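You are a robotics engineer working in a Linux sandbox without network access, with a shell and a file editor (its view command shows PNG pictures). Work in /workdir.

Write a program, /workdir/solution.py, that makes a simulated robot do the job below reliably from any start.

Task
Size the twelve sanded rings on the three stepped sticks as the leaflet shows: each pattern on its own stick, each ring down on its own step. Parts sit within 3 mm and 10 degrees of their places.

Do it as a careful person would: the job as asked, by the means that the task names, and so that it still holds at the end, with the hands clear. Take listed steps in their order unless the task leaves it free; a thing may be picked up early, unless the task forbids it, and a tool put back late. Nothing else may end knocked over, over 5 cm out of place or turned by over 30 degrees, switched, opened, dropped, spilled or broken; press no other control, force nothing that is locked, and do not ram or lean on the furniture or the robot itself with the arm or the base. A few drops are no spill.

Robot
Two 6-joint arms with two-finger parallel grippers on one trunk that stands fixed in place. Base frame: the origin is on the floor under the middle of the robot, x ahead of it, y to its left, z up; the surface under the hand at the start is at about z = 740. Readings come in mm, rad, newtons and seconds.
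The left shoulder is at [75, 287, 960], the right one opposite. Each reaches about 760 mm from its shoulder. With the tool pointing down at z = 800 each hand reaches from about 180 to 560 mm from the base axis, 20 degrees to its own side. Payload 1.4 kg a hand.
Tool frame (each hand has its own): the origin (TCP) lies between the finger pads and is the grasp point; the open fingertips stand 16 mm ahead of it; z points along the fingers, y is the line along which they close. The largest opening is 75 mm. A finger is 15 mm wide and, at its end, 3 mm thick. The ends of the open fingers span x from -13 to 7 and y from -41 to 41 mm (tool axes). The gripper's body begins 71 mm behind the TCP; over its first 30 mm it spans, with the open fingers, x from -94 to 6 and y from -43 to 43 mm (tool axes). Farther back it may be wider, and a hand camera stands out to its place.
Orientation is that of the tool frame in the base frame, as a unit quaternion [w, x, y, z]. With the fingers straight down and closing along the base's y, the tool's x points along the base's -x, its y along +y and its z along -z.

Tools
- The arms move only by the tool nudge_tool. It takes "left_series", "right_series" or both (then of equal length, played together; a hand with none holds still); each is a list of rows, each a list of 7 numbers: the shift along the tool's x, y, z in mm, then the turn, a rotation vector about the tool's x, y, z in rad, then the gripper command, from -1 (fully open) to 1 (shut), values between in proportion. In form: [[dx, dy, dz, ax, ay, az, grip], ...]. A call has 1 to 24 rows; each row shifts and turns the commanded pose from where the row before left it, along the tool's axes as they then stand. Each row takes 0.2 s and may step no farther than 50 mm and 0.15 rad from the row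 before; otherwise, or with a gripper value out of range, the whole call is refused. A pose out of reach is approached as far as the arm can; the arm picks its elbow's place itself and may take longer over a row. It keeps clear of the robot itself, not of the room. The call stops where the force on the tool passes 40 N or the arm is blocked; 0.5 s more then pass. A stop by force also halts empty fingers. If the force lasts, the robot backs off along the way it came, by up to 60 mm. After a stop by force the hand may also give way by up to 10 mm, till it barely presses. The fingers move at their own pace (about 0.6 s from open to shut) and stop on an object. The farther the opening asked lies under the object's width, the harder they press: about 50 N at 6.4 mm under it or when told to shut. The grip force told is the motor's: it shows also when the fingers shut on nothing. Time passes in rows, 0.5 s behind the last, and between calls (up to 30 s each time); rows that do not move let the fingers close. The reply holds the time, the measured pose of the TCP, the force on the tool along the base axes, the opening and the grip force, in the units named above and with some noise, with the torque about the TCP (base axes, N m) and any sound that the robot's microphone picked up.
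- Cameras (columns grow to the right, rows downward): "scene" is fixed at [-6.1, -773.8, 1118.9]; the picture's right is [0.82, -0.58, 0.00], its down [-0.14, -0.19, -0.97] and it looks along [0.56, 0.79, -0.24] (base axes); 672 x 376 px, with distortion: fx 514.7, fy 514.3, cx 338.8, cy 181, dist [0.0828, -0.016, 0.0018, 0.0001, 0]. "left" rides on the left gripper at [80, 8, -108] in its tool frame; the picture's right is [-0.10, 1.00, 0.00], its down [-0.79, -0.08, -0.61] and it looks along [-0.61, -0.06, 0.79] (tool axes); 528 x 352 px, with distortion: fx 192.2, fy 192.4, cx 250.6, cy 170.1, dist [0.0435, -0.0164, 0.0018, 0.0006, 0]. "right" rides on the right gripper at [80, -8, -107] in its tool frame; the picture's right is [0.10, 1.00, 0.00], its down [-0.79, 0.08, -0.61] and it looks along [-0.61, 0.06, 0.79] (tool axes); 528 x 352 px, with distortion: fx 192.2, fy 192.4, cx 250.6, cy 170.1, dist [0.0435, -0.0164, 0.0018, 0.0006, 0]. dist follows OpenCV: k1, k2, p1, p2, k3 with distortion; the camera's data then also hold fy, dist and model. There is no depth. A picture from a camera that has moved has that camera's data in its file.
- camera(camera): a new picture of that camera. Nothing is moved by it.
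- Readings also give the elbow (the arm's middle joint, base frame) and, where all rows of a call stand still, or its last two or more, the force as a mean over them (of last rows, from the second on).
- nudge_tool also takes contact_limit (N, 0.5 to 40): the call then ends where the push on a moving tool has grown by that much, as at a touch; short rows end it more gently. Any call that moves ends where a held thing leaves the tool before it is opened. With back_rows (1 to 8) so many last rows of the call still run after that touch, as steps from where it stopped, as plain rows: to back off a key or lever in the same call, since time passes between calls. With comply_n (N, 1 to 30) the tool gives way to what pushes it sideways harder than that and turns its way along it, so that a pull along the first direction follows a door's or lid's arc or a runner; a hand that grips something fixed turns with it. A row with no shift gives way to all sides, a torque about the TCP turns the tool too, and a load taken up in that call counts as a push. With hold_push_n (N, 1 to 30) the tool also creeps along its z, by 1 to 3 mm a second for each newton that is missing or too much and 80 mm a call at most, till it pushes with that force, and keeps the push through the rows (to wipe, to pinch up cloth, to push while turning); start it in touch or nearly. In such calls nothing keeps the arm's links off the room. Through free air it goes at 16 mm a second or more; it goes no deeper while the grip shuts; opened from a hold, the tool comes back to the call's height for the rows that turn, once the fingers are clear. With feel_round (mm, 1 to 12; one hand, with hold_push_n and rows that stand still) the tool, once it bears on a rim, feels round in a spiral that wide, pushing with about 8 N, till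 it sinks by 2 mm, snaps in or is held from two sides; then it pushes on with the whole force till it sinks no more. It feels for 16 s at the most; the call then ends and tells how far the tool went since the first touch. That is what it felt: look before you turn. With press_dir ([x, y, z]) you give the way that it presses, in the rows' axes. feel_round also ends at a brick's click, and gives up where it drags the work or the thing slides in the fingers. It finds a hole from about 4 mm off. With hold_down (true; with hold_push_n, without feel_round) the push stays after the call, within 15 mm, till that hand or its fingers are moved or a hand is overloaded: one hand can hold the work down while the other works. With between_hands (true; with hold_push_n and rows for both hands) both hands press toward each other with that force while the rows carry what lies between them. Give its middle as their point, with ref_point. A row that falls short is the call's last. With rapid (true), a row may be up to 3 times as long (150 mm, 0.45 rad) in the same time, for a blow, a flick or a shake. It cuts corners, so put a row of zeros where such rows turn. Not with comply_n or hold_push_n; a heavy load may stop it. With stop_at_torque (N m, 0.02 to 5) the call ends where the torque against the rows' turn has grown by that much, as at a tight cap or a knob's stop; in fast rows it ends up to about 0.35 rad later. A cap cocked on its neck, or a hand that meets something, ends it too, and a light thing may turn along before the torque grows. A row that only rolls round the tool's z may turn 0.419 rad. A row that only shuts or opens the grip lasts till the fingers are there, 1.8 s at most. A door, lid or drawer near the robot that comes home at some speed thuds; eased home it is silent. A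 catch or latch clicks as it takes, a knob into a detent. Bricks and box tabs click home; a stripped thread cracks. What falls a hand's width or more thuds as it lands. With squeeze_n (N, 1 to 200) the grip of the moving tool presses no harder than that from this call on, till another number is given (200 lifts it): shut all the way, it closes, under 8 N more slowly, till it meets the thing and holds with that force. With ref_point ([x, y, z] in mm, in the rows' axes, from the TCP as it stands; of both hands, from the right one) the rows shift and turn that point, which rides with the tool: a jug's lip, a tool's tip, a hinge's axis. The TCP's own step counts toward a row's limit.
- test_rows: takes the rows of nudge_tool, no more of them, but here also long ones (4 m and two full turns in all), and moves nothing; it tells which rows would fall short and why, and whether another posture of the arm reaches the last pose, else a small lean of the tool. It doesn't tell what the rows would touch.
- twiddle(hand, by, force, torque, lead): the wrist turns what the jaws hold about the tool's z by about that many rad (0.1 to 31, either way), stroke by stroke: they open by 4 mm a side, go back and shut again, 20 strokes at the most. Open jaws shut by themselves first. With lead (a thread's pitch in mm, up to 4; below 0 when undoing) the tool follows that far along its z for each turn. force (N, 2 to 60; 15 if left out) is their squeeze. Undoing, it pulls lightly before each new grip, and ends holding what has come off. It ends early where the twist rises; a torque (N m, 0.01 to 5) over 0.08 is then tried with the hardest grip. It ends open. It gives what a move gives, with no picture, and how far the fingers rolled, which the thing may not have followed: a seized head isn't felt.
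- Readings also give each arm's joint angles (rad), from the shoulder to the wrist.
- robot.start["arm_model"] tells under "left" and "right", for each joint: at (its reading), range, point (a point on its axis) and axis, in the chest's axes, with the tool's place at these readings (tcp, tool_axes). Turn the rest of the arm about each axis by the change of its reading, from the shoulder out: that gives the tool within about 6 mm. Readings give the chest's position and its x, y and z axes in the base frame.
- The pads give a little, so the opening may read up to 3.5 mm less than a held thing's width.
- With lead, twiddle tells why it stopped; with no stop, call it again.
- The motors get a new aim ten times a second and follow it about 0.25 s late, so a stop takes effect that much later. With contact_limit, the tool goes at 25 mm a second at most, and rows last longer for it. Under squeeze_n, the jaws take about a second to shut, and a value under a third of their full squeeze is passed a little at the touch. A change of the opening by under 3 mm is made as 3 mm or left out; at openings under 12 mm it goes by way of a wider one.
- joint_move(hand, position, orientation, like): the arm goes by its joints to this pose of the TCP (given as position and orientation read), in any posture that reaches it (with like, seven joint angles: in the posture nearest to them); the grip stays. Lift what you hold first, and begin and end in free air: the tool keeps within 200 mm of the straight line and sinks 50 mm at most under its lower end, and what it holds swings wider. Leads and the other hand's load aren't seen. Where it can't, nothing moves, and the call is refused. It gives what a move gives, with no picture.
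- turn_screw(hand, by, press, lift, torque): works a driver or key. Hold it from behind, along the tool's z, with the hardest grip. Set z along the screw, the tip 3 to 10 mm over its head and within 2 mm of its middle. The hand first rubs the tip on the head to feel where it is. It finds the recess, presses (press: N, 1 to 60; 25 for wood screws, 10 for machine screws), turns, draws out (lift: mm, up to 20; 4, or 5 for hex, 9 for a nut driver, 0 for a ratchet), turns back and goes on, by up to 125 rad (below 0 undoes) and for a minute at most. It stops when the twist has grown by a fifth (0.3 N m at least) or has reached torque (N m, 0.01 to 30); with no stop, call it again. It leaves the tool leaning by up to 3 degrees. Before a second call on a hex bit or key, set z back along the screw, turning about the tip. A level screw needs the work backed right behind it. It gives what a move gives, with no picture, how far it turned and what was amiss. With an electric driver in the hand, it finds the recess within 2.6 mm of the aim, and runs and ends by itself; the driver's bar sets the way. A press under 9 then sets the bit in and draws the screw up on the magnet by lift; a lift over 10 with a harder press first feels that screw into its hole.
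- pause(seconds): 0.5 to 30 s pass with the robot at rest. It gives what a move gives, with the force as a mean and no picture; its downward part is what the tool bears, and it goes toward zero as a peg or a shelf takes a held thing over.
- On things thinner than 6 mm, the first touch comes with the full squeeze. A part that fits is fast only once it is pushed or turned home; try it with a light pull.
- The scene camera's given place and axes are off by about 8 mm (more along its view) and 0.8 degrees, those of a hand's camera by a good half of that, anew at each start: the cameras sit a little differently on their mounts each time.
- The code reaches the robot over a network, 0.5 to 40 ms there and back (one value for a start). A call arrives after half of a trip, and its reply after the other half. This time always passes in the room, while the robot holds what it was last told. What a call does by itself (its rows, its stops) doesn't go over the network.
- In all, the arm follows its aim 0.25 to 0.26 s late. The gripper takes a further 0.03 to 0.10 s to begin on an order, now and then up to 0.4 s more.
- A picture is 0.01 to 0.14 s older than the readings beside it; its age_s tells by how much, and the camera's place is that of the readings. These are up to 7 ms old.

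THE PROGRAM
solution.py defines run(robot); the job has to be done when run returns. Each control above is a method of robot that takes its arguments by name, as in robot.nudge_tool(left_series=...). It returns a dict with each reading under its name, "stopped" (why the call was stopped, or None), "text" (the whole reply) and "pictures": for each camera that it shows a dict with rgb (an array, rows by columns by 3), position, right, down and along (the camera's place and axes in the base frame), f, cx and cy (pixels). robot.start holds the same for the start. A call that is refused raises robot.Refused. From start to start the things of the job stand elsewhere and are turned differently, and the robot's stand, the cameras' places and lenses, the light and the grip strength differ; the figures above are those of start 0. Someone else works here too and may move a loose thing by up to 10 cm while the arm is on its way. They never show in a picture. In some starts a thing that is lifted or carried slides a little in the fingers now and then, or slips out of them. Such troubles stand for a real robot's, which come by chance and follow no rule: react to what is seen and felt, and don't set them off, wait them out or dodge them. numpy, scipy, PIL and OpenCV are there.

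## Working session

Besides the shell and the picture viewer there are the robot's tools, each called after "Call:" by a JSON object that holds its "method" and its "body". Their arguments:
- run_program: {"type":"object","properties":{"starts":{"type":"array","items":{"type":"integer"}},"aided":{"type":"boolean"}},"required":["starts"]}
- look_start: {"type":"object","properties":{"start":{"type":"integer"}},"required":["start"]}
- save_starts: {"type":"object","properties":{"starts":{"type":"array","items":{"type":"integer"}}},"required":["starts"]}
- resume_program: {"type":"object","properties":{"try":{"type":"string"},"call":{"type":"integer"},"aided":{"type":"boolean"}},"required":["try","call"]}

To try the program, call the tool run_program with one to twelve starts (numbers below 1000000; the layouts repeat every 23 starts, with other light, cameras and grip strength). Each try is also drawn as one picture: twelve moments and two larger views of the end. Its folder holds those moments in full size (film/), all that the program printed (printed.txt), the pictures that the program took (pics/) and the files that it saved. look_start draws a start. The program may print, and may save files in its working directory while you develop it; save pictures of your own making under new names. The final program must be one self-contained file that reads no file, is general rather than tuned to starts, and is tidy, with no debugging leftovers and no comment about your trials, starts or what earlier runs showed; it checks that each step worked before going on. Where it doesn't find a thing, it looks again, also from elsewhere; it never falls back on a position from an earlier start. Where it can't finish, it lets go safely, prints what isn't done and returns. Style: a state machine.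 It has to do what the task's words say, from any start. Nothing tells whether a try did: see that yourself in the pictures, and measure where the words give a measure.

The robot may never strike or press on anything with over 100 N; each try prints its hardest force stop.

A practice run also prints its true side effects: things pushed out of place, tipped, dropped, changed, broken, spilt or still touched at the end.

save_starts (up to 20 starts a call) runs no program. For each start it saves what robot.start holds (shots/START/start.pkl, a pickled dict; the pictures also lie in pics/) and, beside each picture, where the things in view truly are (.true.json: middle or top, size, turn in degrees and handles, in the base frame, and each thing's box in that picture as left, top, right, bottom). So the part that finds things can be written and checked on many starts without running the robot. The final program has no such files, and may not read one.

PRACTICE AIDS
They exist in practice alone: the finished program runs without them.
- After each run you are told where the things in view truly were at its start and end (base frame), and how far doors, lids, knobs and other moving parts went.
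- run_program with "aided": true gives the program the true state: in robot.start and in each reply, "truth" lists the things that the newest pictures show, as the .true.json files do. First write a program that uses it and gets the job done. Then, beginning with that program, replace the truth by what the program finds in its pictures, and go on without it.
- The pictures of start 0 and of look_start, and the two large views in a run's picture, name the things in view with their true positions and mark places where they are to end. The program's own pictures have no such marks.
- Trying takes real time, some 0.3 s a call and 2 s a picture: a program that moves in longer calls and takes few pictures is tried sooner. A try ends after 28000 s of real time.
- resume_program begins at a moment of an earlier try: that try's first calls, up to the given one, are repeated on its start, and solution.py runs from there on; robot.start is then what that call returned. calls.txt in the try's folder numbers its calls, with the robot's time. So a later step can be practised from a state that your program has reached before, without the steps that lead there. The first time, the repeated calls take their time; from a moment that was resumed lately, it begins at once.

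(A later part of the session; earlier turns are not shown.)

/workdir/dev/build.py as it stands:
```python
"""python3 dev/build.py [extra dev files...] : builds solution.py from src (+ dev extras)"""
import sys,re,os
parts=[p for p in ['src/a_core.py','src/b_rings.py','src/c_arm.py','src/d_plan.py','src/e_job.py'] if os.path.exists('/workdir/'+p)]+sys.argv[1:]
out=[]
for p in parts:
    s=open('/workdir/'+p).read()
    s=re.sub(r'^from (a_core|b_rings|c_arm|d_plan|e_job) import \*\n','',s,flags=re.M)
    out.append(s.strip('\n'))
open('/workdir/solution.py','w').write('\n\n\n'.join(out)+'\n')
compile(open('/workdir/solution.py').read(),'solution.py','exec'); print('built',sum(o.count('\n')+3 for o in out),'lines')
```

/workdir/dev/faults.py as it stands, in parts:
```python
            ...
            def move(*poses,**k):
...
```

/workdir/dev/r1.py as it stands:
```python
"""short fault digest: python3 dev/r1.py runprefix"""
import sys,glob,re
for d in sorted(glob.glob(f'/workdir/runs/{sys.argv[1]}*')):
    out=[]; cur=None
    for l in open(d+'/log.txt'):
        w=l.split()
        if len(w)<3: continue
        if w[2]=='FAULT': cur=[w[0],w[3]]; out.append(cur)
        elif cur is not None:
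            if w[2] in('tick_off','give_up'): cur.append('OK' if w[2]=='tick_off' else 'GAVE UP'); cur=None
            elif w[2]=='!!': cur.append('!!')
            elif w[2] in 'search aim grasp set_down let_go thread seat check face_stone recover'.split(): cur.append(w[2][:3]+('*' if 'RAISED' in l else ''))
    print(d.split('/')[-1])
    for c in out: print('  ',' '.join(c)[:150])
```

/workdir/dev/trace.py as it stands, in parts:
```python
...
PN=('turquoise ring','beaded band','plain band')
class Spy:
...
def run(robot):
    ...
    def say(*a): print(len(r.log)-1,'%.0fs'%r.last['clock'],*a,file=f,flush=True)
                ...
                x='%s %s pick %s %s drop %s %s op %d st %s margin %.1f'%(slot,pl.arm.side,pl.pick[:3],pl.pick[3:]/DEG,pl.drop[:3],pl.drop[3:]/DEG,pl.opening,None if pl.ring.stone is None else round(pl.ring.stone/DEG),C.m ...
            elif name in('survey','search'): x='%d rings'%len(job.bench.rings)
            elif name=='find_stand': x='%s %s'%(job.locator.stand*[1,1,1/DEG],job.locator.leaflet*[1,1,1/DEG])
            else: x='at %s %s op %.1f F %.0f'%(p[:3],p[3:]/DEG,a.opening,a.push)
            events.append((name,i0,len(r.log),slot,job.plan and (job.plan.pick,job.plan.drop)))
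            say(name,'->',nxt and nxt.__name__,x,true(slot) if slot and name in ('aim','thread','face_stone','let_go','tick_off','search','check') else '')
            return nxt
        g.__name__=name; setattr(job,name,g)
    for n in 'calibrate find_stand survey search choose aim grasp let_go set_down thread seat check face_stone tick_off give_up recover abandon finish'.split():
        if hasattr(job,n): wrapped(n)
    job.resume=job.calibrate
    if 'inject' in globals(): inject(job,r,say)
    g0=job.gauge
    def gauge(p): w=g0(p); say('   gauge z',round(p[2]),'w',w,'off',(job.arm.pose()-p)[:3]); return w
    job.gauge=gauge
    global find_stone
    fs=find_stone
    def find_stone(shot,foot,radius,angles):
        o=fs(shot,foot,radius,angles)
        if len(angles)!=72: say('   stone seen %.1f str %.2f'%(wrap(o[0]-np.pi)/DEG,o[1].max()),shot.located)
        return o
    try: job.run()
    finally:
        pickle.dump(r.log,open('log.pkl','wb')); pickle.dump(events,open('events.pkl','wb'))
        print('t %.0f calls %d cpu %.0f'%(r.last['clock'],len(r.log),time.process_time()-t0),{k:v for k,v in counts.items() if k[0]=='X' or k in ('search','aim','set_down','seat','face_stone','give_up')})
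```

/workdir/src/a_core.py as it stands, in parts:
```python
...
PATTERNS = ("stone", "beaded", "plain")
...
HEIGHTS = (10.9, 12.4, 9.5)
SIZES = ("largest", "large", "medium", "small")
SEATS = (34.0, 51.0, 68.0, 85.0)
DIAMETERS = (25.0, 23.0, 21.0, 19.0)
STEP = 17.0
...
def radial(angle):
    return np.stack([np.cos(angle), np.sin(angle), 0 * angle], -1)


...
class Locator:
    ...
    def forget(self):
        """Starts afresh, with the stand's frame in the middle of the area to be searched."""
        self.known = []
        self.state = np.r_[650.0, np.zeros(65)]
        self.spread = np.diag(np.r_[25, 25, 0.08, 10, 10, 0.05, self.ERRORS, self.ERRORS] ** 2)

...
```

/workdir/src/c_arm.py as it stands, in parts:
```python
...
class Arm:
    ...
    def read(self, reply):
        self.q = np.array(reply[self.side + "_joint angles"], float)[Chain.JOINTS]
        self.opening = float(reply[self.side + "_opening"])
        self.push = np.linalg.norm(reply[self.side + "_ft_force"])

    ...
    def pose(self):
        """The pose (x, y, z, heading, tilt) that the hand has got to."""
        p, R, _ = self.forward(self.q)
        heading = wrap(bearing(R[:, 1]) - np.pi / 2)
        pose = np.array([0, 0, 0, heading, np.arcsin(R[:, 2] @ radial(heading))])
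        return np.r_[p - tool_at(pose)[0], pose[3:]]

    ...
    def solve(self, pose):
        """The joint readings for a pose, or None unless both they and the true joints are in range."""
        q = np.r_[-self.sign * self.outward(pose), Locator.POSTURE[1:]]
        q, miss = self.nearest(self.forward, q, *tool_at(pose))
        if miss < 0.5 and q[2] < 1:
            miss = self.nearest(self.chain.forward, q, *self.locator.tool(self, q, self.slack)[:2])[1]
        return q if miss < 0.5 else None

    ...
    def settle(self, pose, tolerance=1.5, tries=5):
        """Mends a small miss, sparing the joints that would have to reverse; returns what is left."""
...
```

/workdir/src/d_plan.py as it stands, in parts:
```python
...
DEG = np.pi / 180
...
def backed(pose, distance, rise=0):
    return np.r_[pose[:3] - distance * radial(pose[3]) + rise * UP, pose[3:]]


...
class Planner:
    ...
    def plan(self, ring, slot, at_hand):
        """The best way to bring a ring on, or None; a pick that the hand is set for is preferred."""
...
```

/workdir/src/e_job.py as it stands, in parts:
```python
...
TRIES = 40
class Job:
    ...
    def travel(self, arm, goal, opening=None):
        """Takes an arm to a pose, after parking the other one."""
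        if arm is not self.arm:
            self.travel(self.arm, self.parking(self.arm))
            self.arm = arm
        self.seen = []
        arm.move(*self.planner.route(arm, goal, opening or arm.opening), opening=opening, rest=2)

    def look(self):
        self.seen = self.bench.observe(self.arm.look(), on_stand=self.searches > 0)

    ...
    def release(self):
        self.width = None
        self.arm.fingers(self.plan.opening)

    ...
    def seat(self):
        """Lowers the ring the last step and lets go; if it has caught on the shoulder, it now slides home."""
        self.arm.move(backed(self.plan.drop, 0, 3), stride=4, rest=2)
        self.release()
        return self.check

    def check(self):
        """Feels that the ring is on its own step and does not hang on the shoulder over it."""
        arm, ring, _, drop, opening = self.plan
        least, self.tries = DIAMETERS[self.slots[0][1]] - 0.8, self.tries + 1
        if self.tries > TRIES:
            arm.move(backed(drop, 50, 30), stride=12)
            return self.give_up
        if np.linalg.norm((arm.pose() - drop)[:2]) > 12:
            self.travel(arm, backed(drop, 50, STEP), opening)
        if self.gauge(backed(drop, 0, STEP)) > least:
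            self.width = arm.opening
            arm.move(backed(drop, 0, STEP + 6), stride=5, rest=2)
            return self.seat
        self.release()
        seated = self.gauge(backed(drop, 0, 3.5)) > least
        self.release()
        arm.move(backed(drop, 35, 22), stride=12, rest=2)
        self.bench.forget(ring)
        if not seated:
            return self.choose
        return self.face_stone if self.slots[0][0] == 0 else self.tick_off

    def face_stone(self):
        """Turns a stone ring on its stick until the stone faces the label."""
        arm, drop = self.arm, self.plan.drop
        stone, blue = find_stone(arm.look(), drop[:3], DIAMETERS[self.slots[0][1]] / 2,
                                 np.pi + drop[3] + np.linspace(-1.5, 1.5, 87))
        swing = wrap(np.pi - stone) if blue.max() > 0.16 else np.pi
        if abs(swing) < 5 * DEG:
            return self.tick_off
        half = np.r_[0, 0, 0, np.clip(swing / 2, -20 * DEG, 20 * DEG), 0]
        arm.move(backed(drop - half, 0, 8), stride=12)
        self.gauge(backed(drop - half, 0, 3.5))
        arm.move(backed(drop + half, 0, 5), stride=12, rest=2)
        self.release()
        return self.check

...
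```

Call:
{"method": "run_program", "body": {"starts": [201,202,203,204], "aided": true}}

```text
start 201: the program ran to its end; ended at 979 s after 584 calls; force stops 1, the hardest at 40 N; side effects: none; picture: runs/017_start201/film.png
truly, at the start (base frame, mm): largest plain band middle [460.0, 288.0, 745.0], turned 137.0 degrees; large plain band middle [328.0, -56.0, 745.0], turned 62.0 degrees; medium plain band middle [506.0, -28.0, 745.0], turned -59.0 degrees; small plain band middle [389.0, 17.0, 745.0], turned 81.0 degrees; largest beaded band middle [536.0, -117.0, 747.0], turned 9.0 degrees; large beaded band middle [372.0, -128.0, 746.0], turned 163.0 degrees; medium beaded band middle [320.0, -155.0, 746.0], turned -68.0 degrees; small beaded band middle [544.0, -352.0, 746.0], turned -50.0 degrees; largest turquoise ring middle [452.0, -120.0, 746.0], turned 105.0 degrees; large turquoise ring middle [445.0, 237.0, 745.0], turned -155.0 degrees; medium turquoise ring middle [508.0, 228.0, 745.0], turned 82.0 degrees; small turquoise ring middle [378.0, -75.0, 745.0], turned -151.0 degrees; emery drum middle [462.0, -495.0, 774.0], turned -90.0 degrees; steel flange middle [462.0, -555.0, 765.0], turned -90.0 degrees; hard felt wheel middle [462.0, -620.0, 772.0], turned -90.0 degrees; brass thumb nut middle [557.0, -410.0, 748.0], turned 90.0 degrees
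truly, at the end (base frame, mm): largest plain band middle [625.0, 25.0, 779.0], turned 99.0 degrees; large plain band middle [625.0, 25.0, 795.0], turned 88.0 degrees; medium plain band middle [625.0, 25.0, 812.0], turned -52.0 degrees; small plain band middle [625.0, 25.0, 829.0], turned 96.0 degrees; largest beaded band middle [625.0, -60.0, 780.0], turned 10.0 degrees; large beaded band middle [625.0, -60.0, 797.0], turned 158.0 degrees; medium beaded band middle [625.0, -60.0, 814.0], turned -72.0 degrees; small beaded band middle [625.0, -60.0, 831.0], turned 7.0 degrees; largest turquoise ring middle [623.0, -145.0, 779.0], turned -89.0 degrees; large turquoise ring middle [623.0, -145.0, 796.0], turned -93.0 degrees; medium turquoise ring middle [623.0, -145.0, 813.0], turned -85.0 degrees; small turquoise ring middle [623.0, -145.0, 830.0], turned -92.0 degrees; emery drum middle [462.0, -495.0, 774.0], turned -90.0 degrees; steel flange middle [462.0, -555.0, 765.0], turned -90.0 degrees; brass thumb nut middle [557.0, -410.0, 748.0], turned 90.0 degrees; brass thumb nut middle [557.0, -468.0, 748.0], turned 90.0 degrees
t 979 calls 585 cpu 40 {'aim': 20, 'set_down': 5, 'X injected drop': 3, 'search': 2, 'seat': 11, 'face_stone': 5, 'X injected adrift': 3}

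start 202: the program ran to its end; ended at 963 s after 583 calls; force stops 1, the hardest at 46 N; side effects: none; picture: runs/017_start202/film.png
truly, at the start (base frame, mm): largest plain band middle [459.0, 127.0, 745.0], turned -19.0 degrees; large plain band middle [500.0, -142.0, 745.0], turned -47.0 degrees; medium plain band middle [392.0, 21.0, 745.0], turned 176.0 degrees; small plain band middle [370.0, 158.0, 745.0], turned -122.0 degrees; largest beaded band middle [513.0, 113.0, 747.0], turned -101.0 degrees; large beaded band middle [334.0, -79.0, 746.0], turned -77.0 degrees; medium beaded band middle [335.0, -141.0, 746.0], turned -153.0 degrees; small beaded band middle [571.0, 255.0, 746.0], turned 149.0 degrees; largest turquoise ring middle [367.0, -278.0, 745.0], turned 95.0 degrees; large turquoise ring middle [296.0, 95.0, 745.0], turned 93.0 degrees; medium turquoise ring middle [475.0, -38.0, 746.0], turned -156.0 degrees; small turquoise ring middle [494.0, 44.0, 746.0], turned -161.0 degrees
truly, at the end (base frame, mm): largest plain band middle [625.0, 75.0, 779.0], turned -24.0 degrees; large plain band middle [625.0, 75.0, 795.0], turned -23.0 degrees; medium plain band middle [625.0, 75.0, 812.0], turned -158.0 degrees; small plain band middle [625.0, 75.0, 829.0], turned -124.0 degrees; largest beaded band middle [625.0, -10.0, 780.0], turned -94.0 degrees; large beaded band middle [625.0, -10.0, 797.0], turned -49.0 degrees; medium beaded band middle [625.0, -10.0, 814.0], turned -137.0 degrees; small beaded band middle [625.0, -10.0, 831.0], turned 164.0 degrees; largest turquoise ring middle [623.0, -95.0, 779.0], turned -90.0 degrees; large turquoise ring middle [623.0, -95.0, 796.0], turned -94.0 degrees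; medium turquoise ring middle [623.0, -95.0, 813.0], turned -92.0 degrees; small turquoise ring middle [623.0, -95.0, 830.0], turned -89.0 degrees; emery drum middle [462.0, -445.0, 774.0], turned -90.0 degrees; steel flange middle [462.0, -505.0, 765.0], turned -90.0 degrees; hard felt wheel middle [462.0, -570.0, 772.0], turned -90.0 degrees; brass thumb nut middle [557.0, -360.0, 748.0], turned 90.0 degrees
t 963 calls 584 cpu 39 {'aim': 21, 'set_down': 4, 'seat': 10, 'face_stone': 5, 'X injected adrift': 3, 'X injected drop': 3, 'search': 1}

start 203: the program ran to its end; ended at 1186 s after 741 calls; force stops 1, the hardest at 46 N; side effects: none; picture: runs/017_start203/film.png
truly, at the start (base frame, mm): largest plain band middle [359.0, -86.0, 745.0], turned 9.0 degrees; large plain band middle [516.0, 163.0, 745.0], turned 7.0 degrees; medium plain band middle [607.0, 203.0, 745.0], turned 143.0 degrees; small plain band middle [537.0, 30.0, 745.0], turned -163.0 degrees; largest beaded band middle [361.0, 14.0, 746.0], turned 37.0 degrees; large beaded band middle [553.0, -76.0, 747.0], turned 131.0 degrees; medium beaded band middle [409.0, 274.0, 746.0], turned -159.0 degrees; small beaded band middle [389.0, -191.0, 746.0], turned -25.0 degrees; largest turquoise ring middle [505.0, -183.0, 746.0], turned -164.0 degrees; large turquoise ring middle [463.0, -1.0, 746.0], turned 53.0 degrees; medium turquoise ring middle [580.0, -264.0, 745.0], turned 41.0 degrees; small turquoise ring middle [585.0, 256.0, 745.0], turned 138.0 degrees; emery drum middle [462.0, -445.0, 774.0], turned -90.0 degrees; steel flange middle [462.0, -505.0, 765.0], turned -90.0 degrees; hard felt wheel middle [462.0, -570.0, 772.0], turned -90.0 degrees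; black capacitor middle [557.0, -480.0, 756.0], turned -84.0 degrees
truly, at the end (base frame, mm): largest plain band middle [625.0, 75.0, 779.0], turned 46.0 degrees; large plain band middle [625.0, 75.0, 795.0], turned 0.0 degrees; medium plain band middle [625.0, 75.0, 812.0], turned 133.0 degrees; small plain band middle [625.0, 75.0, 829.0], turned -154.0 degrees; largest beaded band middle [625.0, -10.0, 780.0], turned 15.0 degrees; large beaded band middle [625.0, -10.0, 797.0], turned 148.0 degrees; medium beaded band middle [625.0, -10.0, 814.0], turned 149.0 degrees; small beaded band middle [625.0, -10.0, 831.0], turned -17.0 degrees; largest turquoise ring middle [623.0, -95.0, 779.0], turned -94.0 degrees; large turquoise ring middle [623.0, -95.0, 796.0], turned -89.0 degrees; medium turquoise ring middle [623.0, -95.0, 813.0], turned -91.0 degrees; small turquoise ring middle [623.0, -95.0, 830.0], turned -89.0 degrees; emery drum middle [462.0, -445.0, 774.0], turned -90.0 degrees; steel flange middle [462.0, -505.0, 765.0], turned -90.0 degrees; hard felt wheel middle [462.0, -570.0, 772.0], turned -90.0 degrees; brass thumb nut middle [557.0, -360.0, 748.0], turned 90.0 degrees
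t 1186 calls 742 cpu 40 {'aim': 21, 'seat': 23, 'face_stone': 4, 'X injected adrift': 3, 'set_down': 5, 'X injected drop': 2, 'X the ring has left the fin': 1, 'search': 2}

start 204: the program ran to its end; ended at 957 s after 565 calls; force stops 1, the hardest at 45 N; side effects: none; picture: runs/017_start204/film.png
truly, at the start (base frame, mm): largest plain band middle [494.0, -51.0, 745.0], turned -121.0 degrees; large plain band middle [340.0, 41.0, 745.0], turned -104.0 degrees; medium plain band middle [496.0, 3.0, 745.0], turned 43.0 degrees; small plain band middle [334.0, -87.0, 745.0], turned 175.0 degrees; largest beaded band middle [497.0, 215.0, 746.0], turned 91.0 degrees; large beaded band middle [383.0, -77.0, 746.0], turned -157.0 degrees; medium beaded band middle [481.0, -129.0, 747.0], turned -48.0 degrees; small beaded band middle [515.0, -407.0, 746.0], turned 62.0 degrees; largest turquoise ring middle [550.0, -169.0, 746.0], turned 143.0 degrees; large turquoise ring middle [456.0, 68.0, 746.0], turned -102.0 degrees; medium turquoise ring middle [344.0, -212.0, 745.0], turned -59.0 degrees; small turquoise ring middle [604.0, 114.0, 745.0], turned -25.0 degrees; emery drum middle [462.0, -495.0, 774.0], turned -90.0 degrees; brass thumb nut middle [557.0, -410.0, 748.0], turned 90.0 degrees; brass thumb nut middle [557.0, -468.0, 748.0], turned 90.0 degrees; steel flange middle [462.0, -555.0, 765.0], turned -90.0 degrees
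truly, at the end (base frame, mm): largest plain band middle [625.0, 25.0, 779.0], turned -108.0 degrees; large plain band middle [625.0, 25.0, 795.0], turned -94.0 degrees; medium plain band middle [625.0, 25.0, 812.0], turned 51.0 degrees; small plain band middle [625.0, 25.0, 829.0], turned -156.0 degrees; largest beaded band middle [625.0, -60.0, 780.0], turned 68.0 degrees; large beaded band middle [625.0, -60.0, 797.0], turned -167.0 degrees; medium beaded band middle [625.0, -60.0, 814.0], turned -48.0 degrees; small beaded band middle [625.0, -60.0, 831.0], turned 93.0 degrees; largest turquoise ring middle [623.0, -145.0, 779.0], turned -92.0 degrees; large turquoise ring middle [623.0, -145.0, 796.0], turned -90.0 degrees; medium turquoise ring middle [623.0, -145.0, 813.0], turned -91.0 degrees; small turquoise ring middle [623.0, -145.0, 830.0], turned -92.0 degrees; emery drum middle [462.0, -495.0, 774.0], turned -90.0 degrees; steel flange middle [462.0, -555.0, 765.0], turned -90.0 degrees; brass thumb nut middle [557.0, -410.0, 748.0], turned 90.0 degrees; brass thumb nut middle [557.0, -468.0, 748.0], turned 90.0 degrees
t 957 calls 566 cpu 39 {'aim': 20, 'set_down': 2, 'seat': 12, 'face_stone': 4, 'X injected adrift': 1, 'X injected drop': 3, 'search': 4}
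```

```bash
cd /workdir; python3 dev/r1.py 017; grep -h -A2 "!!" runs/017*/log.txt | cut -c1-200 | head -30; grep -n -A26 "FAULT" runs/017_start203/log.txt | grep -B8 -A10 "check -> seat" | cut -c1-150 | head -50
```

```text
017_start201
   72 drop1 set* rec sea aim gra thr sea che fac OK
   109 press !! rec aim gra thr sea che OK
   154 adrift3 thr* rec set let gra thr sea che OK
   203 slide gra thr sea che fac che fac OK
   248 moved aim aim gra thr sea che OK
   292 missstick thr sea che OK
   375 drop3 thr* rec che sea aim gra thr sea che OK
   429 adrift1 aim* rec aim gra thr sea che OK
   474 drop4 thr* rec che fac OK
   502 late gra let aim gra thr sea che OK
   548 adrift2 thr* rec set let gra thr sea che OK
017_start202
   133 adrift2 thr* rec set let gra thr sea che OK
   176 tilt gra thr sea che OK
   201 moved aim aim aim gra set let aim gra thr sea che fac OK
   262 press !! rec aim gra thr sea che OK
   297 adrift1 aim* rec aim gra thr sea che OK
   350 adrift3 thr* rec set let gra thr sea che fac OK
   397 drop1 thr* rec sea aim gra thr sea che OK
   454 drop4 thr* rec che OK
   508 late gra let aim gra thr sea che OK
   568 drop3 thr* rec che OK
017_start203
   60 tilt gra thr sea che fac OK
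   105 press !! rec aim gra thr sea che OK
   146 slide gra thr sea che sea che sea che sea che sea che sea che sea che sea che sea che sea che sea che sea che OK
   297 adrift3 thr* rec set let gra thr sea che OK
   357 drop1 thr* rec set* rec sea aim gra thr sea che OK
   416 adrift1 aim* rec aim gra set let aim aim gra thr sea che fac OK
   487 late gra let aim gra thr sea che OK
   544 adrift2 thr* rec set let gra thr sea che OK
   662 missstick thr sea che OK
   701 drop2 thr* rec che sea aim gra thr sea che OK
017_start204
   144 adrift1 aim* rec aim gra thr sea che OK
   181 drop1 thr* rec sea aim gra thr sea che fac OK
   230 drop2 thr* rec che sea aim gra thr sea che OK
   285 tilt gra thr sea che OK
   348 missstick thr sea che OK
   384 drop3 thr* rec che sea aim gra thr sea che OK
   453 press !! rec gra thr sea che fac OK
   489 late gra let sea aim gra thr sea che OK
   537 slide gra thr sea che OK
111 192s    !! stopped in row 3 (right hand): the force on the tool passed its limit at 40 N (the readings are from after the stop); the commanded pose is now the measured one clock: 192.3 left_positi
113 195s recover -> choose at [-92.1 -59.1  19.5] [20.8 47.1] op 40.2 F 3 
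113 195s choose -> aim (1, 0) right pick [-88.9 -57.1  -0. ] [20.9 45. ] drop [ 0.  0. 34.] [23. 45.] op 40 st None margin 19.8 
--
263 451s    !! stopped in row 23 (left hand): the force on the tool passed its limit at 46 N (the readings are from after the stop); the commanded pose is now the measured one clock: 451.1 left_positi
265 454s recover -> choose at [-298.4  -60.1   22.1] [-54.2  46.1] op 38.9 F 3 
265 454s choose -> aim (1, 1) left pick [-291.3  -67.9   -0. ] [-54.2  45. ] drop [ 0.  0. 51.] [-29.  45.] op 38 st None margin 14.6 
--
106 162s    !! stopped in row 21 (right hand): the force on the tool passed its limit at 46 N (the readings are from after the stop); the commanded pose is now the measured one clock: 162.1 left_posit
108 165s recover -> choose at [-273.9   14.    21.2] [46.3 45.2] op 39.8 F 2 
108 165s choose -> aim (1, 0) right pick [-263.9   24.2    0. ] [46.2 45. ] drop [ 0.  0. 34.] [27.1 45. ] op 40 st None margin 14.8 
--
454 780s    !! stopped in row 23 (right hand): the force on the tool passed its limit at 45 N (the readings are from after the stop); the commanded pose is now the measured one clock: 780.3 left_posit
456 783s recover -> choose at [-217.5   59.3   20.2] [14.9 41.6] op 40.1 F 3 
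456 783s choose -> grasp (0, 3) right pick [-205.9   60.2   -0. ] [14. 35.] drop [  0. -85.  85.] [15. 40.] op 34 st 179 margin 35.8 
33-143 217s choose -> aim (2, 0) left pick [-265.8  -76.3   -0. ] [-52.1  45. ] drop [ 0. 85. 34.] [-21.7  45. ] op 40 st None margin 15.5 
34-146 227s aim -> choose at [-262.4  -66.5   63.7] [-50.8  44.2] op 41.1 F 3 T [-266.   -76.     0.2] tilt 0
35-146 227s choose -> grasp (2, 0) left pick [-265.8  -75.8   -0. ] [-52.1  45. ] drop [ 0. 85. 34.] [-21.7  45. ] op 40 st None margin 15.4 
36:146 227s FAULT slide (2, 0)
37-155 240s grasp -> thread at [-269.6  -67.7   22.5] [-52.   44.6] op 25.2 F 2 
38-166 257s thread -> seat at [-3.4 86.9 54.1] [-21.9  43.8] op 25.2 F 11 T [ 0.  85.  56.2] tilt 14
39-168 260s seat -> check at [-5.6 89.6 35.5] [-21.8  43.7] op 40.1 F 1 
40-174 269s    gauge z 51 w 24.8 off [ 0.8  3.1 -0.1]
41-175 270s check -> seat at [ 0. 86. 51.] [-21.8  45.1] op 24.8 F 1 T [ 0.  85.  45.2] tilt 8
42-177 273s seat -> check at [-0.3 88.6 46.2] [-21.6  44.8] op 39.8 F 1 
43-180 278s    gauge z 51 w 24.8 off [1.9 2.8 0.3]
44-181 279s check -> seat at [ 1.1 85.5 51.8] [-21.7  45.1] op 24.8 F 3 T [ 0.  85.  45.2] tilt 7
45-183 282s seat -> check at [ 2.2 87.8 49.4] [-21.6  45.4] op 39.8 F 1 
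46-186 287s    gauge z 51 w 24.5 off [3.1 2.3 1.6]
47-187 288s check -> seat at [ 3.5 87.  55.6] [-21.6  45.5] op 24.5 F 4 T [ 0.  85.  47.2] tilt 7
48-189 292s seat -> check at [ 3.3 86.3 52.2] [-21.5  45.5] op 39.4 F 3 
49-191 295s    gauge z 51 w 24.8 off [ 1.7  2.9 -0.6]
50-192 296s check -> seat at [ 1.  85.9 52.3] [-21.6  44.9] op 24.8 F 0 T [ 0.  85.  47.2] tilt 8
51-194 300s seat -> check at [ 2.2 87.8 49.5] [-21.4  45.2] op 39.8 F 1 
52-196 303s    gauge z 51 w 24.8 off [ 0.6  3.3 -1.8]
53-197 304s check -> seat at [ 0.5 86.9 51.4] [-21.6  44.7] op 24.8 F 1 T [ 0.  85.  47.2] tilt 8
54-199 307s seat -> check at [ 1.2 88.  48.4] [-21.6  45. ] op 39.8 F 1 
55-202 312s    gauge z 51 w 24.8 off [ 1.4  3.  -0.3]
56-203 313s check -> seat at [ 0.1 85.9 51.1] [-21.7  44.8] op 24.8 F 1 T [ 0.  85.  46.2] tilt 8
57-205 316s seat -> check at [ 1.6 88.  49.3] [-21.6  45.2] op 39.8 F 1 
58-207 320s    gauge z 51 w 24.8 off [ 1.6  2.8 -0. ]
59-208 321s check -> seat at [ 1.2 86.8 51.9] [-21.7  44.9] op 24.8 F 2 T [ 0.  85.  45.2] tilt 8
60-210 324s seat -> check at [ 2.5 88.8 48.3] [-21.5  45.4] op 39.8 F 3 
61-212 328s    gauge z 51 w 24.8 off [ 1.   1.7 -1.7]
62-213 329s check -> seat at [ 0.1 85.9 52.2] [-21.7  45. ] op 24.8 F 2 T [ 0.  85.  48.2] tilt 7
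--
93:297 462s FAULT adrift3 (1, 1)
94-297 462s thread RAISED Blocked('injected adrift') [  1.   -0.5 117.3]
95-299 464s recover -> set_down at [ -0.9  -1.2 138.3] [27.2 44.1] op 23.1 F 1 
96-302 470s set_down -> let_go at [-207.    12.1   -0.4] [39.9 44.4] op 23.1 F 3 
97-305 474s let_go -> choose at [-207.3   12.    73. ] [39.9 44.2] op 38.1 F 2 T [-207.    12.     0.8] tilt 0
98-305 474s choose -> grasp (1, 1) right pick [-207.5   11.6    0. ] [40.1 45. ] drop [ 0.  0. 51.] [27.1 45. ] op 38 st None margin 20.0 
99-311 483s grasp -> thread at [-209.1    9.9   25.2] [40.1 44.3] op 23.1 F 2 
100-325 502s thread -> seat at [ 0.2  0.8 72.4] [27.4 45. ] op 23.1 F 1 T [-1.   0.  70.8] tilt 0
101-327 506s seat -> check at [ 1.1  0.5 57.2] [27.1 45.6] op 38.1 F 1 
```

```bash
cd /workdir; cat > dev/x3.py <<'E'
def inject(job,r,say):
    """dev only: wedges rings on purpose and compares cures"""
    rng=np.random.default_rng(int(abs(r.start['left_position'][0]*1000))); tick=job.tick_off; n=[int(rng.integers(3))]; stats=[]
    def state():
        slot=job.slots[0]; t=r.T[SIZES[slot[1]]+' '+PN[slot[0]]]
        return round(t['centre'][2]-740-HEIGHTS[slot[0]]/2-SEATS[slot[1]],1),round(t['tilt'])
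    def A(arm,drop,k):
        arm.move(backed(drop,0,STEP+15),stride=5,rest=2); job.release()
    def B(arm,drop,k):
        lean=np.r_[0,0,0,0,(-1)**k*7*DEG]
        arm.move(backed(drop,0,STEP+15),stride=5,rest=2); arm.move(backed(drop+lean,0,STEP+12),stride=8,rest=2); arm.settle(backed(drop+lean,0,STEP+10),tries=3)
        arm.move(backed(drop+lean,0,6),stride=4,rest=2); job.release()
    def C(arm,drop,k):
        lean=np.r_[0,0,0,0,8*DEG]
        arm.move(backed(drop+lean,0,STEP+2),backed(drop-lean,0,STEP-4),backed(drop,0,6),stride=8,rest=2); job.release()
    def tick2():
        arm,drop=job.arm,job.plan.drop; arm.look()
        for rep in range(4):
            arm.move(backed(drop,0,10),stride=12); job.gauge(backed(drop,0,3.5))
            bad=drop+np.r_[rng.uniform(1,4)*radial(rng.uniform(-3.14,3.14)),0,rng.choice([-1,1])*rng.uniform(8,15)*DEG]
            if arm.solve(backed(bad,0,25)) is None: bad[4]=2*drop[4]-bad[4]
            arm.move(backed(drop,0,STEP+12),backed(bad,0,STEP+10),stride=6,rest=2); arm.move(backed(bad,0,0),stride=4,rest=2); job.release()
            s=state(); say('WEDGE',s)
            if s[0]<2: stats.append('-'); continue
            cure=(A,B,C)[n[0]%3]; n[0]+=1; hist=[s]
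            for k in range(6):
                job.gauge(backed(drop,0,STEP)); (cure if k<4 else A)(arm,drop,k); hist.append(state())
                if hist[-1][0]<2: break
            say('CURE',cure.__name__,job.slots[0],hist); stats.append(cure.__name__+str(k+1))
        arm.move(backed(drop,35,22),stride=12,rest=2)
        if len(job.slots)==1: print(' '.join(stats))
        return tick()
    tick2.__name__='tick_off'; job.tick_off=tick2
E
python3 dev/build.py dev/x3.py dev/trace.py
```

```text
built 1401 lines
```

Call:
{"method": "run_program", "body": {"starts": [203,1017], "aided": true}}

```text
start 203: the program ran to its end; ended at 1745 s after 993 calls; force stops 0; side effects: none; picture: runs/018_start203/film.png
truly, at the start (base frame, mm): largest plain band middle [359.0, -86.0, 745.0], turned 9.0 degrees; large plain band middle [516.0, 163.0, 745.0], turned 7.0 degrees; medium plain band middle [607.0, 203.0, 745.0], turned 143.0 degrees; small plain band middle [537.0, 30.0, 745.0], turned -163.0 degrees; largest beaded band middle [361.0, 14.0, 746.0], turned 37.0 degrees; large beaded band middle [553.0, -76.0, 747.0], turned 131.0 degrees; medium beaded band middle [409.0, 274.0, 746.0], turned -159.0 degrees; small beaded band middle [389.0, -191.0, 746.0], turned -25.0 degrees; largest turquoise ring middle [505.0, -183.0, 746.0], turned -164.0 degrees; large turquoise ring middle [463.0, -1.0, 746.0], turned 53.0 degrees; medium turquoise ring middle [580.0, -264.0, 745.0], turned 41.0 degrees; small turquoise ring middle [585.0, 256.0, 745.0], turned 138.0 degrees; emery drum middle [462.0, -445.0, 774.0], turned -90.0 degrees; steel flange middle [462.0, -505.0, 765.0], turned -90.0 degrees; hard felt wheel middle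 [462.0, -570.0, 772.0], turned -90.0 degrees; black capacitor middle [557.0, -480.0, 756.0], turned -84.0 degrees
truly, at the end (base frame, mm): largest plain band middle [625.0, 75.0, 779.0], turned 41.0 degrees; large plain band middle [625.0, 75.0, 795.0], turned -3.0 degrees; medium plain band middle [625.0, 75.0, 812.0], turned 136.0 degrees; small plain band middle [625.0, 75.0, 829.0], turned -161.0 degrees; largest beaded band middle [625.0, -10.0, 780.0], turned 24.0 degrees; large beaded band middle [625.0, -10.0, 797.0], turned 142.0 degrees; medium beaded band middle [625.0, -10.0, 814.0], turned 177.0 degrees; small beaded band middle [625.0, -10.0, 831.0], turned -18.0 degrees; largest turquoise ring middle [623.0, -95.0, 779.0], turned -83.0 degrees; large turquoise ring middle [623.0, -95.0, 796.0], turned -85.0 degrees; medium turquoise ring middle [623.0, -95.0, 813.0], turned -91.0 degrees; small turquoise ring middle [623.0, -95.0, 830.0], turned -92.0 degrees; emery drum middle [462.0, -445.0, 774.0], turned -90.0 degrees; steel flange middle [462.0, -505.0, 765.0], turned -90.0 degrees; hard felt wheel middle [462.0, -570.0, 772.0], turned -90.0 degrees; brass thumb nut middle [557.0, -360.0, 748.0], turned 90.0 degrees
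- A1 B2 - C1 - - - A1 - B1 - - - C1 - - - - - A1 B1 - - - - - - - - - - - C1 - - - - - - - - - - - - A1 -
t 1745 calls 994 cpu 35 {'aim': 16, 'seat': 13, 'face_stone': 4, 'set_down': 2}

start 1017: the program ran to its end; ended at 1675 s after 952 calls; force stops 0; side effects: none; picture: runs/018_start1017/film.png
truly, at the start (base frame, mm): largest plain band middle [453.0, 322.0, 745.0], turned -145.0 degrees; large plain band middle [354.0, -25.0, 745.0], turned -114.0 degrees; medium plain band middle [380.0, 40.0, 745.0], turned -117.0 degrees; small plain band middle [418.0, -6.0, 745.0], turned -100.0 degrees; largest beaded band middle [664.0, -255.0, 746.0], turned -124.0 degrees; large beaded band middle [463.0, -57.0, 747.0], turned -149.0 degrees; medium beaded band middle [516.0, -189.0, 747.0], turned 117.0 degrees; small beaded band middle [507.0, 0.0, 747.0], turned 151.0 degrees; largest turquoise ring middle [422.0, -276.0, 745.0], turned 164.0 degrees; large turquoise ring middle [330.0, -88.0, 745.0], turned -93.0 degrees; medium turquoise ring middle [599.0, 229.0, 745.0], turned -106.0 degrees; small turquoise ring middle [367.0, 100.0, 745.0], turned 111.0 degrees
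truly, at the end (base frame, mm): largest plain band middle [625.0, 75.0, 779.0], turned -164.0 degrees; large plain band middle [625.0, 75.0, 795.0], turned -91.0 degrees; medium plain band middle [625.0, 75.0, 812.0], turned -114.0 degrees; small plain band middle [625.0, 75.0, 829.0], turned -88.0 degrees; largest beaded band middle [625.0, -10.0, 780.0], turned -109.0 degrees; large beaded band middle [625.0, -10.0, 797.0], turned -153.0 degrees; medium beaded band middle [625.0, -10.0, 814.0], turned 140.0 degrees; small beaded band middle [625.0, -10.0, 831.0], turned 139.0 degrees; largest turquoise ring middle [623.0, -95.0, 779.0], turned -92.0 degrees; large turquoise ring middle [623.0, -95.0, 796.0], turned -92.0 degrees; medium turquoise ring middle [623.0, -95.0, 813.0], turned -94.0 degrees; small turquoise ring middle [623.0, -95.0, 830.0], turned -91.0 degrees; emery drum middle [462.0, -445.0, 774.0], turned -90.0 degrees; steel flange middle [462.0, -505.0, 765.0], turned -90.0 degrees; hard felt wheel middle [462.0, -570.0, 772.0], turned -90.0 degrees; brass thumb nut middle [557.0, -360.0, 748.0], turned 90.0 degrees
C1 A1 - B1 - - - - C3 A1 - - - - - - - - - - B3 C1 A1 - - - - - - - - - - - - - - - - - - B2 - - - - - -
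t 1675 calls 953 cpu 27 {'aim': 13, 'seat': 12, 'face_stone': 4, 'set_down': 1}
```

```bash
cd /workdir; grep -h CURE runs/018*/log.txt | cut -c1-150; grep -h WEDGE runs/018*/log.txt | awk '{print $4,$5}' | sort | uniq -c | sort -k1 -n -r | head -30 | tr '\n' ';'
```

```text
105 171s CURE C (0, 0) [(10.5, 6), (-0.5, 0)]
128 206s CURE A (0, 0) [(11.5, 7), (-0.5, 0)]
156 256s CURE B (0, 0) [(10.5, 6), (-0.5, 0)]
269 469s CURE C (2, 0) [(11.2, 8), (11.2, 7), (11.2, 8), (0.2, 0)]
282 493s CURE A (2, 0) [(11.2, 8), (0.2, 0)]
475 842s CURE B (2, 1) [(11.2, 7), (11.2, 8), (11.2, 8), (-0.8, 1)]
495 878s CURE C (2, 1) [(11.2, 7), (-0.8, 1)]
509 905s CURE A (2, 1) [(11.2, 8), (-0.8, 0)]
872 1527s CURE B (1, 3) [(12.8, 9), (12.8, 10), (-0.2, 1)]
109 173s CURE A (0, 0) [(10.5, 7), (-0.5, 0)]
134 218s CURE B (0, 0) [(10.5, 7), (10.5, 7), (-0.5, 0)]
186 311s CURE C (1, 0) [(9.8, 7), (-0.2, 0)]
261 449s CURE A (2, 0) [(11.2, 8), (0.2, 0)]
282 492s CURE B (2, 0) [(11.2, 8), (0.2, 0)]
353 624s CURE C (0, 1) [(11.5, 7), (-0.5, 1)]
475 829s CURE A (2, 1) [(11.2, 8), (-0.8, 1)]
492 861s CURE B (2, 1) [(11.2, 8), (-0.8, 0)]
736 1296s CURE C (2, 2) [(11.2, 8), (-0.8, 1)]
981 1721s CURE A (2, 3) [(12.2, 8), (-0.8, 1)]
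     20 (-0.5, 1);     19 (-0.2, 0);     12 (-0.8, 1);     11 (-0.2, 1);      8 (11.2, 8);      6 (-0.5, 0);      5 (-0.8, 0);      4 (0.2, 0);      2 (11.5, 7);      2 (11.2, 7);      2 (10.5, 7);      2 (10.5, 6);      1 (9.8, 7);      1 (12.8, 9);      1 (12.2, 8);
```

```bash
cd /workdir; python3 - <<'E'
p='src/e_job.py'; s=open(p).read()
old=s[s.index("    def check(self):"):s.index("    def face_stone(self):")]
new='''    def check(self):
        """Feels that the ring is on its own step and is not wedged on the shoulder over it."""
        (arm, ring, _, drop, opening), (pattern, size) = self.plan, self.slots[0]
        least, self.tries = DIAMETERS[size] - 0.8, self.tries + 1
        if self.tries > TRIES:
            arm.move(backed(drop, 50, 30), stride=12)
            return self.give_up
        if np.linalg.norm((arm.pose() - drop)[:2]) > 12:
            self.travel(arm, backed(drop, 50, STEP), opening)
        if self.gauge(backed(drop, 0, HEIGHTS[pattern] + 3.5)) > least:
            return self.unwedge
        self.release()
        seated = self.gauge(backed(drop, 0, 3.5)) > least
        self.release()
        arm.move(backed(drop, 35, 22), stride=12, rest=2)
        self.bench.forget(ring)
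        if not seated:
            return self.choose
        return self.face_stone if PATTERNS[pattern] == "stone" else self.tick_off

    def unwedge(self):
        """Lifts a wedged ring off the shoulder and lets it slide down by itself."""
        self.width = self.arm.opening
        self.arm.move(backed(self.plan.drop, 0, STEP + 13), stride=5, rest=2)
        self.release()
        return self.check

'''
s=s.replace(old,new)
s=s.replace('''"""Lowers the ring the last step and lets go; if it has caught on the shoulder, it now slides home."""''','''"""Lowers the ring the last step and lets go."""''')
open(p,'w').write(s)
p='dev/trace.py'; s=open(p).read()
s=s.replace("seat check face_stone","seat check unwedge face_stone").replace("'set_down','seat','face_stone'","'set_down','unwedge','face_stone'")
open(p,'w').write(s)
p='dev/r1.py'; s=open(p).read()
s=s.replace("seat check face_stone","seat check unwedge face_stone"); open(p,'w').write(s)
E
cat > dev/x3.py <<'E'
def inject(job,r,say):
    """dev only: wedges rings on purpose and lets the program's own check deal with them"""
    rng=np.random.default_rng(int(abs(r.start['left_position'][0]*1000))); tick=job.tick_off; count={}; stats=[]
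    def state():
        slot=job.slots[0]; t=r.T[SIZES[slot[1]]+' '+PN[slot[0]]]
        return round(t['centre'][2]-740-HEIGHTS[slot[0]]/2-SEATS[slot[1]],1),round(t['tilt'])
    def tick2():
        arm,drop,slot=job.arm,job.plan.drop,job.slots[0]; arm.look()
        if state()[0]>2: say('MISSED',state()); stats.append('MISSED')
        while count.get(slot,0)<5:
            count[slot]=count.get(slot,0)+1
            arm.move(backed(drop,0,10),stride=12); job.gauge(backed(drop,0,3.5))
            bad=drop+np.r_[rng.uniform(1,4)*radial(rng.uniform(-3.14,3.14)),0,rng.choice([-1,1])*rng.uniform(8,15)*DEG]
            if arm.solve(backed(bad,0,25)) is None: bad[4]=2*drop[4]-bad[4]
            arm.move(backed(drop,0,STEP+12),backed(bad,0,STEP+10),stride=6,rest=2); arm.move(backed(bad,0,0),stride=4,rest=2); job.release()
            s=state(); say('WEDGE',s)
            if s[0]>2 or count[slot]==5: stats.append('w' if s[0]>2 else '-'); return job.check
        if len(job.slots)==1: print(' '.join(stats))
        return tick()
    tick2.__name__='tick_off'; job.tick_off=tick2
E
python3 dev/build.py dev/x3.py dev/trace.py
```

```text
built 1393 lines
```

Call:
{"method": "run_program", "body": {"starts": [203,206,208], "aided": true}}

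```text
start 203: the program ran to its end; ended at 2384 s after 1426 calls; force stops 0; side effects: none; picture: runs/019_start203/film.png
truly, at the start (base frame, mm): largest plain band middle [359.0, -86.0, 745.0], turned 9.0 degrees; large plain band middle [516.0, 163.0, 745.0], turned 7.0 degrees; medium plain band middle [607.0, 203.0, 745.0], turned 143.0 degrees; small plain band middle [537.0, 30.0, 745.0], turned -163.0 degrees; largest beaded band middle [361.0, 14.0, 746.0], turned 37.0 degrees; large beaded band middle [553.0, -76.0, 747.0], turned 131.0 degrees; medium beaded band middle [409.0, 274.0, 746.0], turned -159.0 degrees; small beaded band middle [389.0, -191.0, 746.0], turned -25.0 degrees; largest turquoise ring middle [505.0, -183.0, 746.0], turned -164.0 degrees; large turquoise ring middle [463.0, -1.0, 746.0], turned 53.0 degrees; medium turquoise ring middle [580.0, -264.0, 745.0], turned 41.0 degrees; small turquoise ring middle [585.0, 256.0, 745.0], turned 138.0 degrees; emery drum middle [462.0, -445.0, 774.0], turned -90.0 degrees; steel flange middle [462.0, -505.0, 765.0], turned -90.0 degrees; hard felt wheel middle [462.0, -570.0, 772.0], turned -90.0 degrees; black capacitor middle [557.0, -480.0, 756.0], turned -84.0 degrees
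truly, at the end (base frame, mm): largest plain band middle [625.0, 75.0, 779.0], turned 38.0 degrees; large plain band middle [625.0, 75.0, 795.0], turned -1.0 degrees; medium plain band middle [625.0, 75.0, 812.0], turned 133.0 degrees; small plain band middle [625.0, 75.0, 829.0], turned -159.0 degrees; largest beaded band middle [625.0, -10.0, 780.0], turned 27.0 degrees; large beaded band middle [625.0, -10.0, 797.0], turned 139.0 degrees; medium beaded band middle [625.0, -10.0, 814.0], turned 174.0 degrees; small beaded band middle [625.0, -10.0, 831.0], turned -16.0 degrees; largest turquoise ring middle [623.0, -95.0, 779.0], turned -91.0 degrees; large turquoise ring middle [623.0, -95.0, 796.0], turned -87.0 degrees; medium turquoise ring middle [623.0, -95.0, 813.0], turned -91.0 degrees; small turquoise ring middle [623.0, -95.0, 830.0], turned -91.0 degrees; emery drum middle [462.0, -445.0, 774.0], turned -90.0 degrees; steel flange middle [462.0, -505.0, 765.0], turned -90.0 degrees; hard felt wheel middle [462.0, -570.0, 772.0], turned -90.0 degrees; brass thumb nut middle [557.0, -360.0, 748.0], turned 90.0 degrees
w - w w w - - w w - - - w - - -
t 2384 calls 1427 cpu 34 {'aim': 16, 'face_stone': 11, 'unwedge': 6, 'set_down': 3, 'X the hand does not come to': 1, 'X the ring does not go down': 1}

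start 206: the program ran to its end; ended at 2819 s after 1762 calls; force stops 0; side effects: none; picture: runs/019_start206/film.png
truly, at the start (base frame, mm): largest plain band middle [376.0, -163.0, 745.0], turned -17.0 degrees; large plain band middle [638.0, -226.0, 745.0], turned 45.0 degrees; medium plain band middle [520.0, 112.0, 745.0], turned -92.0 degrees; small plain band middle [516.0, -84.0, 745.0], turned -84.0 degrees; largest beaded band middle [380.0, 81.0, 746.0], turned -19.0 degrees; large beaded band middle [542.0, 209.0, 747.0], turned -35.0 degrees; medium beaded band middle [583.0, 163.0, 747.0], turned -4.0 degrees; small beaded band middle [567.0, -268.0, 746.0], turned 92.0 degrees; largest turquoise ring middle [522.0, 54.0, 746.0], turned -60.0 degrees; large turquoise ring middle [419.0, -75.0, 745.0], turned -89.0 degrees; medium turquoise ring middle [372.0, 32.0, 745.0], turned -157.0 degrees; small turquoise ring middle [431.0, 99.0, 745.0], turned 62.0 degrees; emery drum middle [512.0, -395.0, 774.0], turned -90.0 degrees; brass thumb nut middle [607.0, -310.0, 748.0], turned 90.0 degrees; steel flange middle [512.0, -455.0, 765.0], turned -90.0 degrees
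truly, at the end (base frame, mm): largest plain band middle [675.0, 126.0, 779.0], turned 33.0 degrees; large plain band middle [675.0, 125.0, 795.0], turned 96.0 degrees; medium plain band middle [675.0, 125.0, 812.0], turned -106.0 degrees; small plain band middle [675.0, 125.0, 829.0], turned -60.0 degrees; largest beaded band middle [675.0, 40.0, 780.0], turned -4.0 degrees; large beaded band middle [675.0, 40.0, 797.0], turned -47.0 degrees; medium beaded band middle [675.0, 40.0, 814.0], turned -6.0 degrees; small beaded band middle [675.0, 40.0, 831.0], turned 178.0 degrees; largest turquoise ring middle [673.0, -45.0, 779.0], turned -83.0 degrees; large turquoise ring middle [673.0, -45.0, 796.0], turned -89.0 degrees; medium turquoise ring middle [673.0, -45.0, 813.0], turned -86.0 degrees; small turquoise ring middle [673.0, -45.0, 830.0], turned -89.0 degrees; emery drum middle [512.0, -395.0, 774.0], turned -90.0 degrees; steel flange middle [512.0, -455.0, 765.0], turned -90.0 degrees; hard felt wheel middle [512.0, -520.0, 772.0], turned -90.0 degrees; brass thumb nut middle [607.0, -368.0, 748.0], turned 90.0 degrees
- - w w w - w w - w w w - - w w - - - -
t 2819 calls 1763 cpu 38 {'aim': 16, 'face_stone': 8, 'unwedge': 10, 'set_down': 7, 'X the hand does not come to': 3, 'X the ring does not go down': 4}

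start 208: the program ran to its end; ended at 2024 s after 1184 calls; force stops 0; side effects: none; picture: runs/019_start208/film.png
truly, at the start (base frame, mm): largest plain band middle [381.0, 115.0, 745.0], turned 54.0 degrees; large plain band middle [538.0, -24.0, 745.0], turned -92.0 degrees; medium plain band middle [635.0, 271.0, 745.0], turned 118.0 degrees; small plain band middle [505.0, 140.0, 745.0], turned 141.0 degrees; largest beaded band middle [559.0, -182.0, 746.0], turned -6.0 degrees; large beaded band middle [565.0, 146.0, 747.0], turned -86.0 degrees; medium beaded band middle [521.0, 302.0, 747.0], turned 113.0 degrees; small beaded band middle [527.0, 240.0, 747.0], turned 22.0 degrees; largest turquoise ring middle [505.0, 42.0, 746.0], turned -180.0 degrees; large turquoise ring middle [425.0, 21.0, 745.0], turned -104.0 degrees; medium turquoise ring middle [428.0, 156.0, 745.0], turned -13.0 degrees; small turquoise ring middle [638.0, 339.0, 745.0], turned -66.0 degrees; emery drum middle [512.0, -345.0, 774.0], turned -90.0 degrees; steel flange middle [512.0, -405.0, 765.0], turned -90.0 degrees; hard felt wheel middle [512.0, -470.0, 772.0], turned -90.0 degrees; brass thumb nut middle [607.0, -318.0, 748.0], turned 90.0 degrees
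truly, at the end (base frame, mm): largest plain band middle [675.0, 175.0, 779.0], turned 80.0 degrees; large plain band middle [675.0, 175.0, 795.0], turned -76.0 degrees; medium plain band middle [675.0, 175.0, 812.0], turned 102.0 degrees; small plain band middle [675.0, 175.0, 829.0], turned 147.0 degrees; largest beaded band middle [675.0, 90.0, 780.0], turned 43.0 degrees; large beaded band middle [675.0, 90.0, 797.0], turned -89.0 degrees; medium beaded band middle [675.0, 90.0, 814.0], turned 93.0 degrees; small beaded band middle [675.0, 90.0, 831.0], turned 2.0 degrees; largest turquoise ring middle [673.0, 5.0, 779.0], turned -91.0 degrees; large turquoise ring middle [673.0, 5.0, 796.0], turned -93.0 degrees; medium turquoise ring middle [673.0, 5.0, 813.0], turned -93.0 degrees; small turquoise ring middle [673.0, 5.0, 830.0], turned -88.0 degrees; emery drum middle [512.0, -345.0, 774.0], turned -90.0 degrees; steel flange middle [512.0, -405.0, 765.0], turned -90.0 degrees; hard felt wheel middle [512.0, -470.0, 772.0], turned -90.0 degrees; black capacitor middle [607.0, -380.0, 756.0], turned -84.0 degrees
w - w - w - - - w w - - - - w - -
t 2024 calls 1185 cpu 23 {'aim': 13, 'face_stone': 11, 'unwedge': 6, 'set_down': 1}
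```

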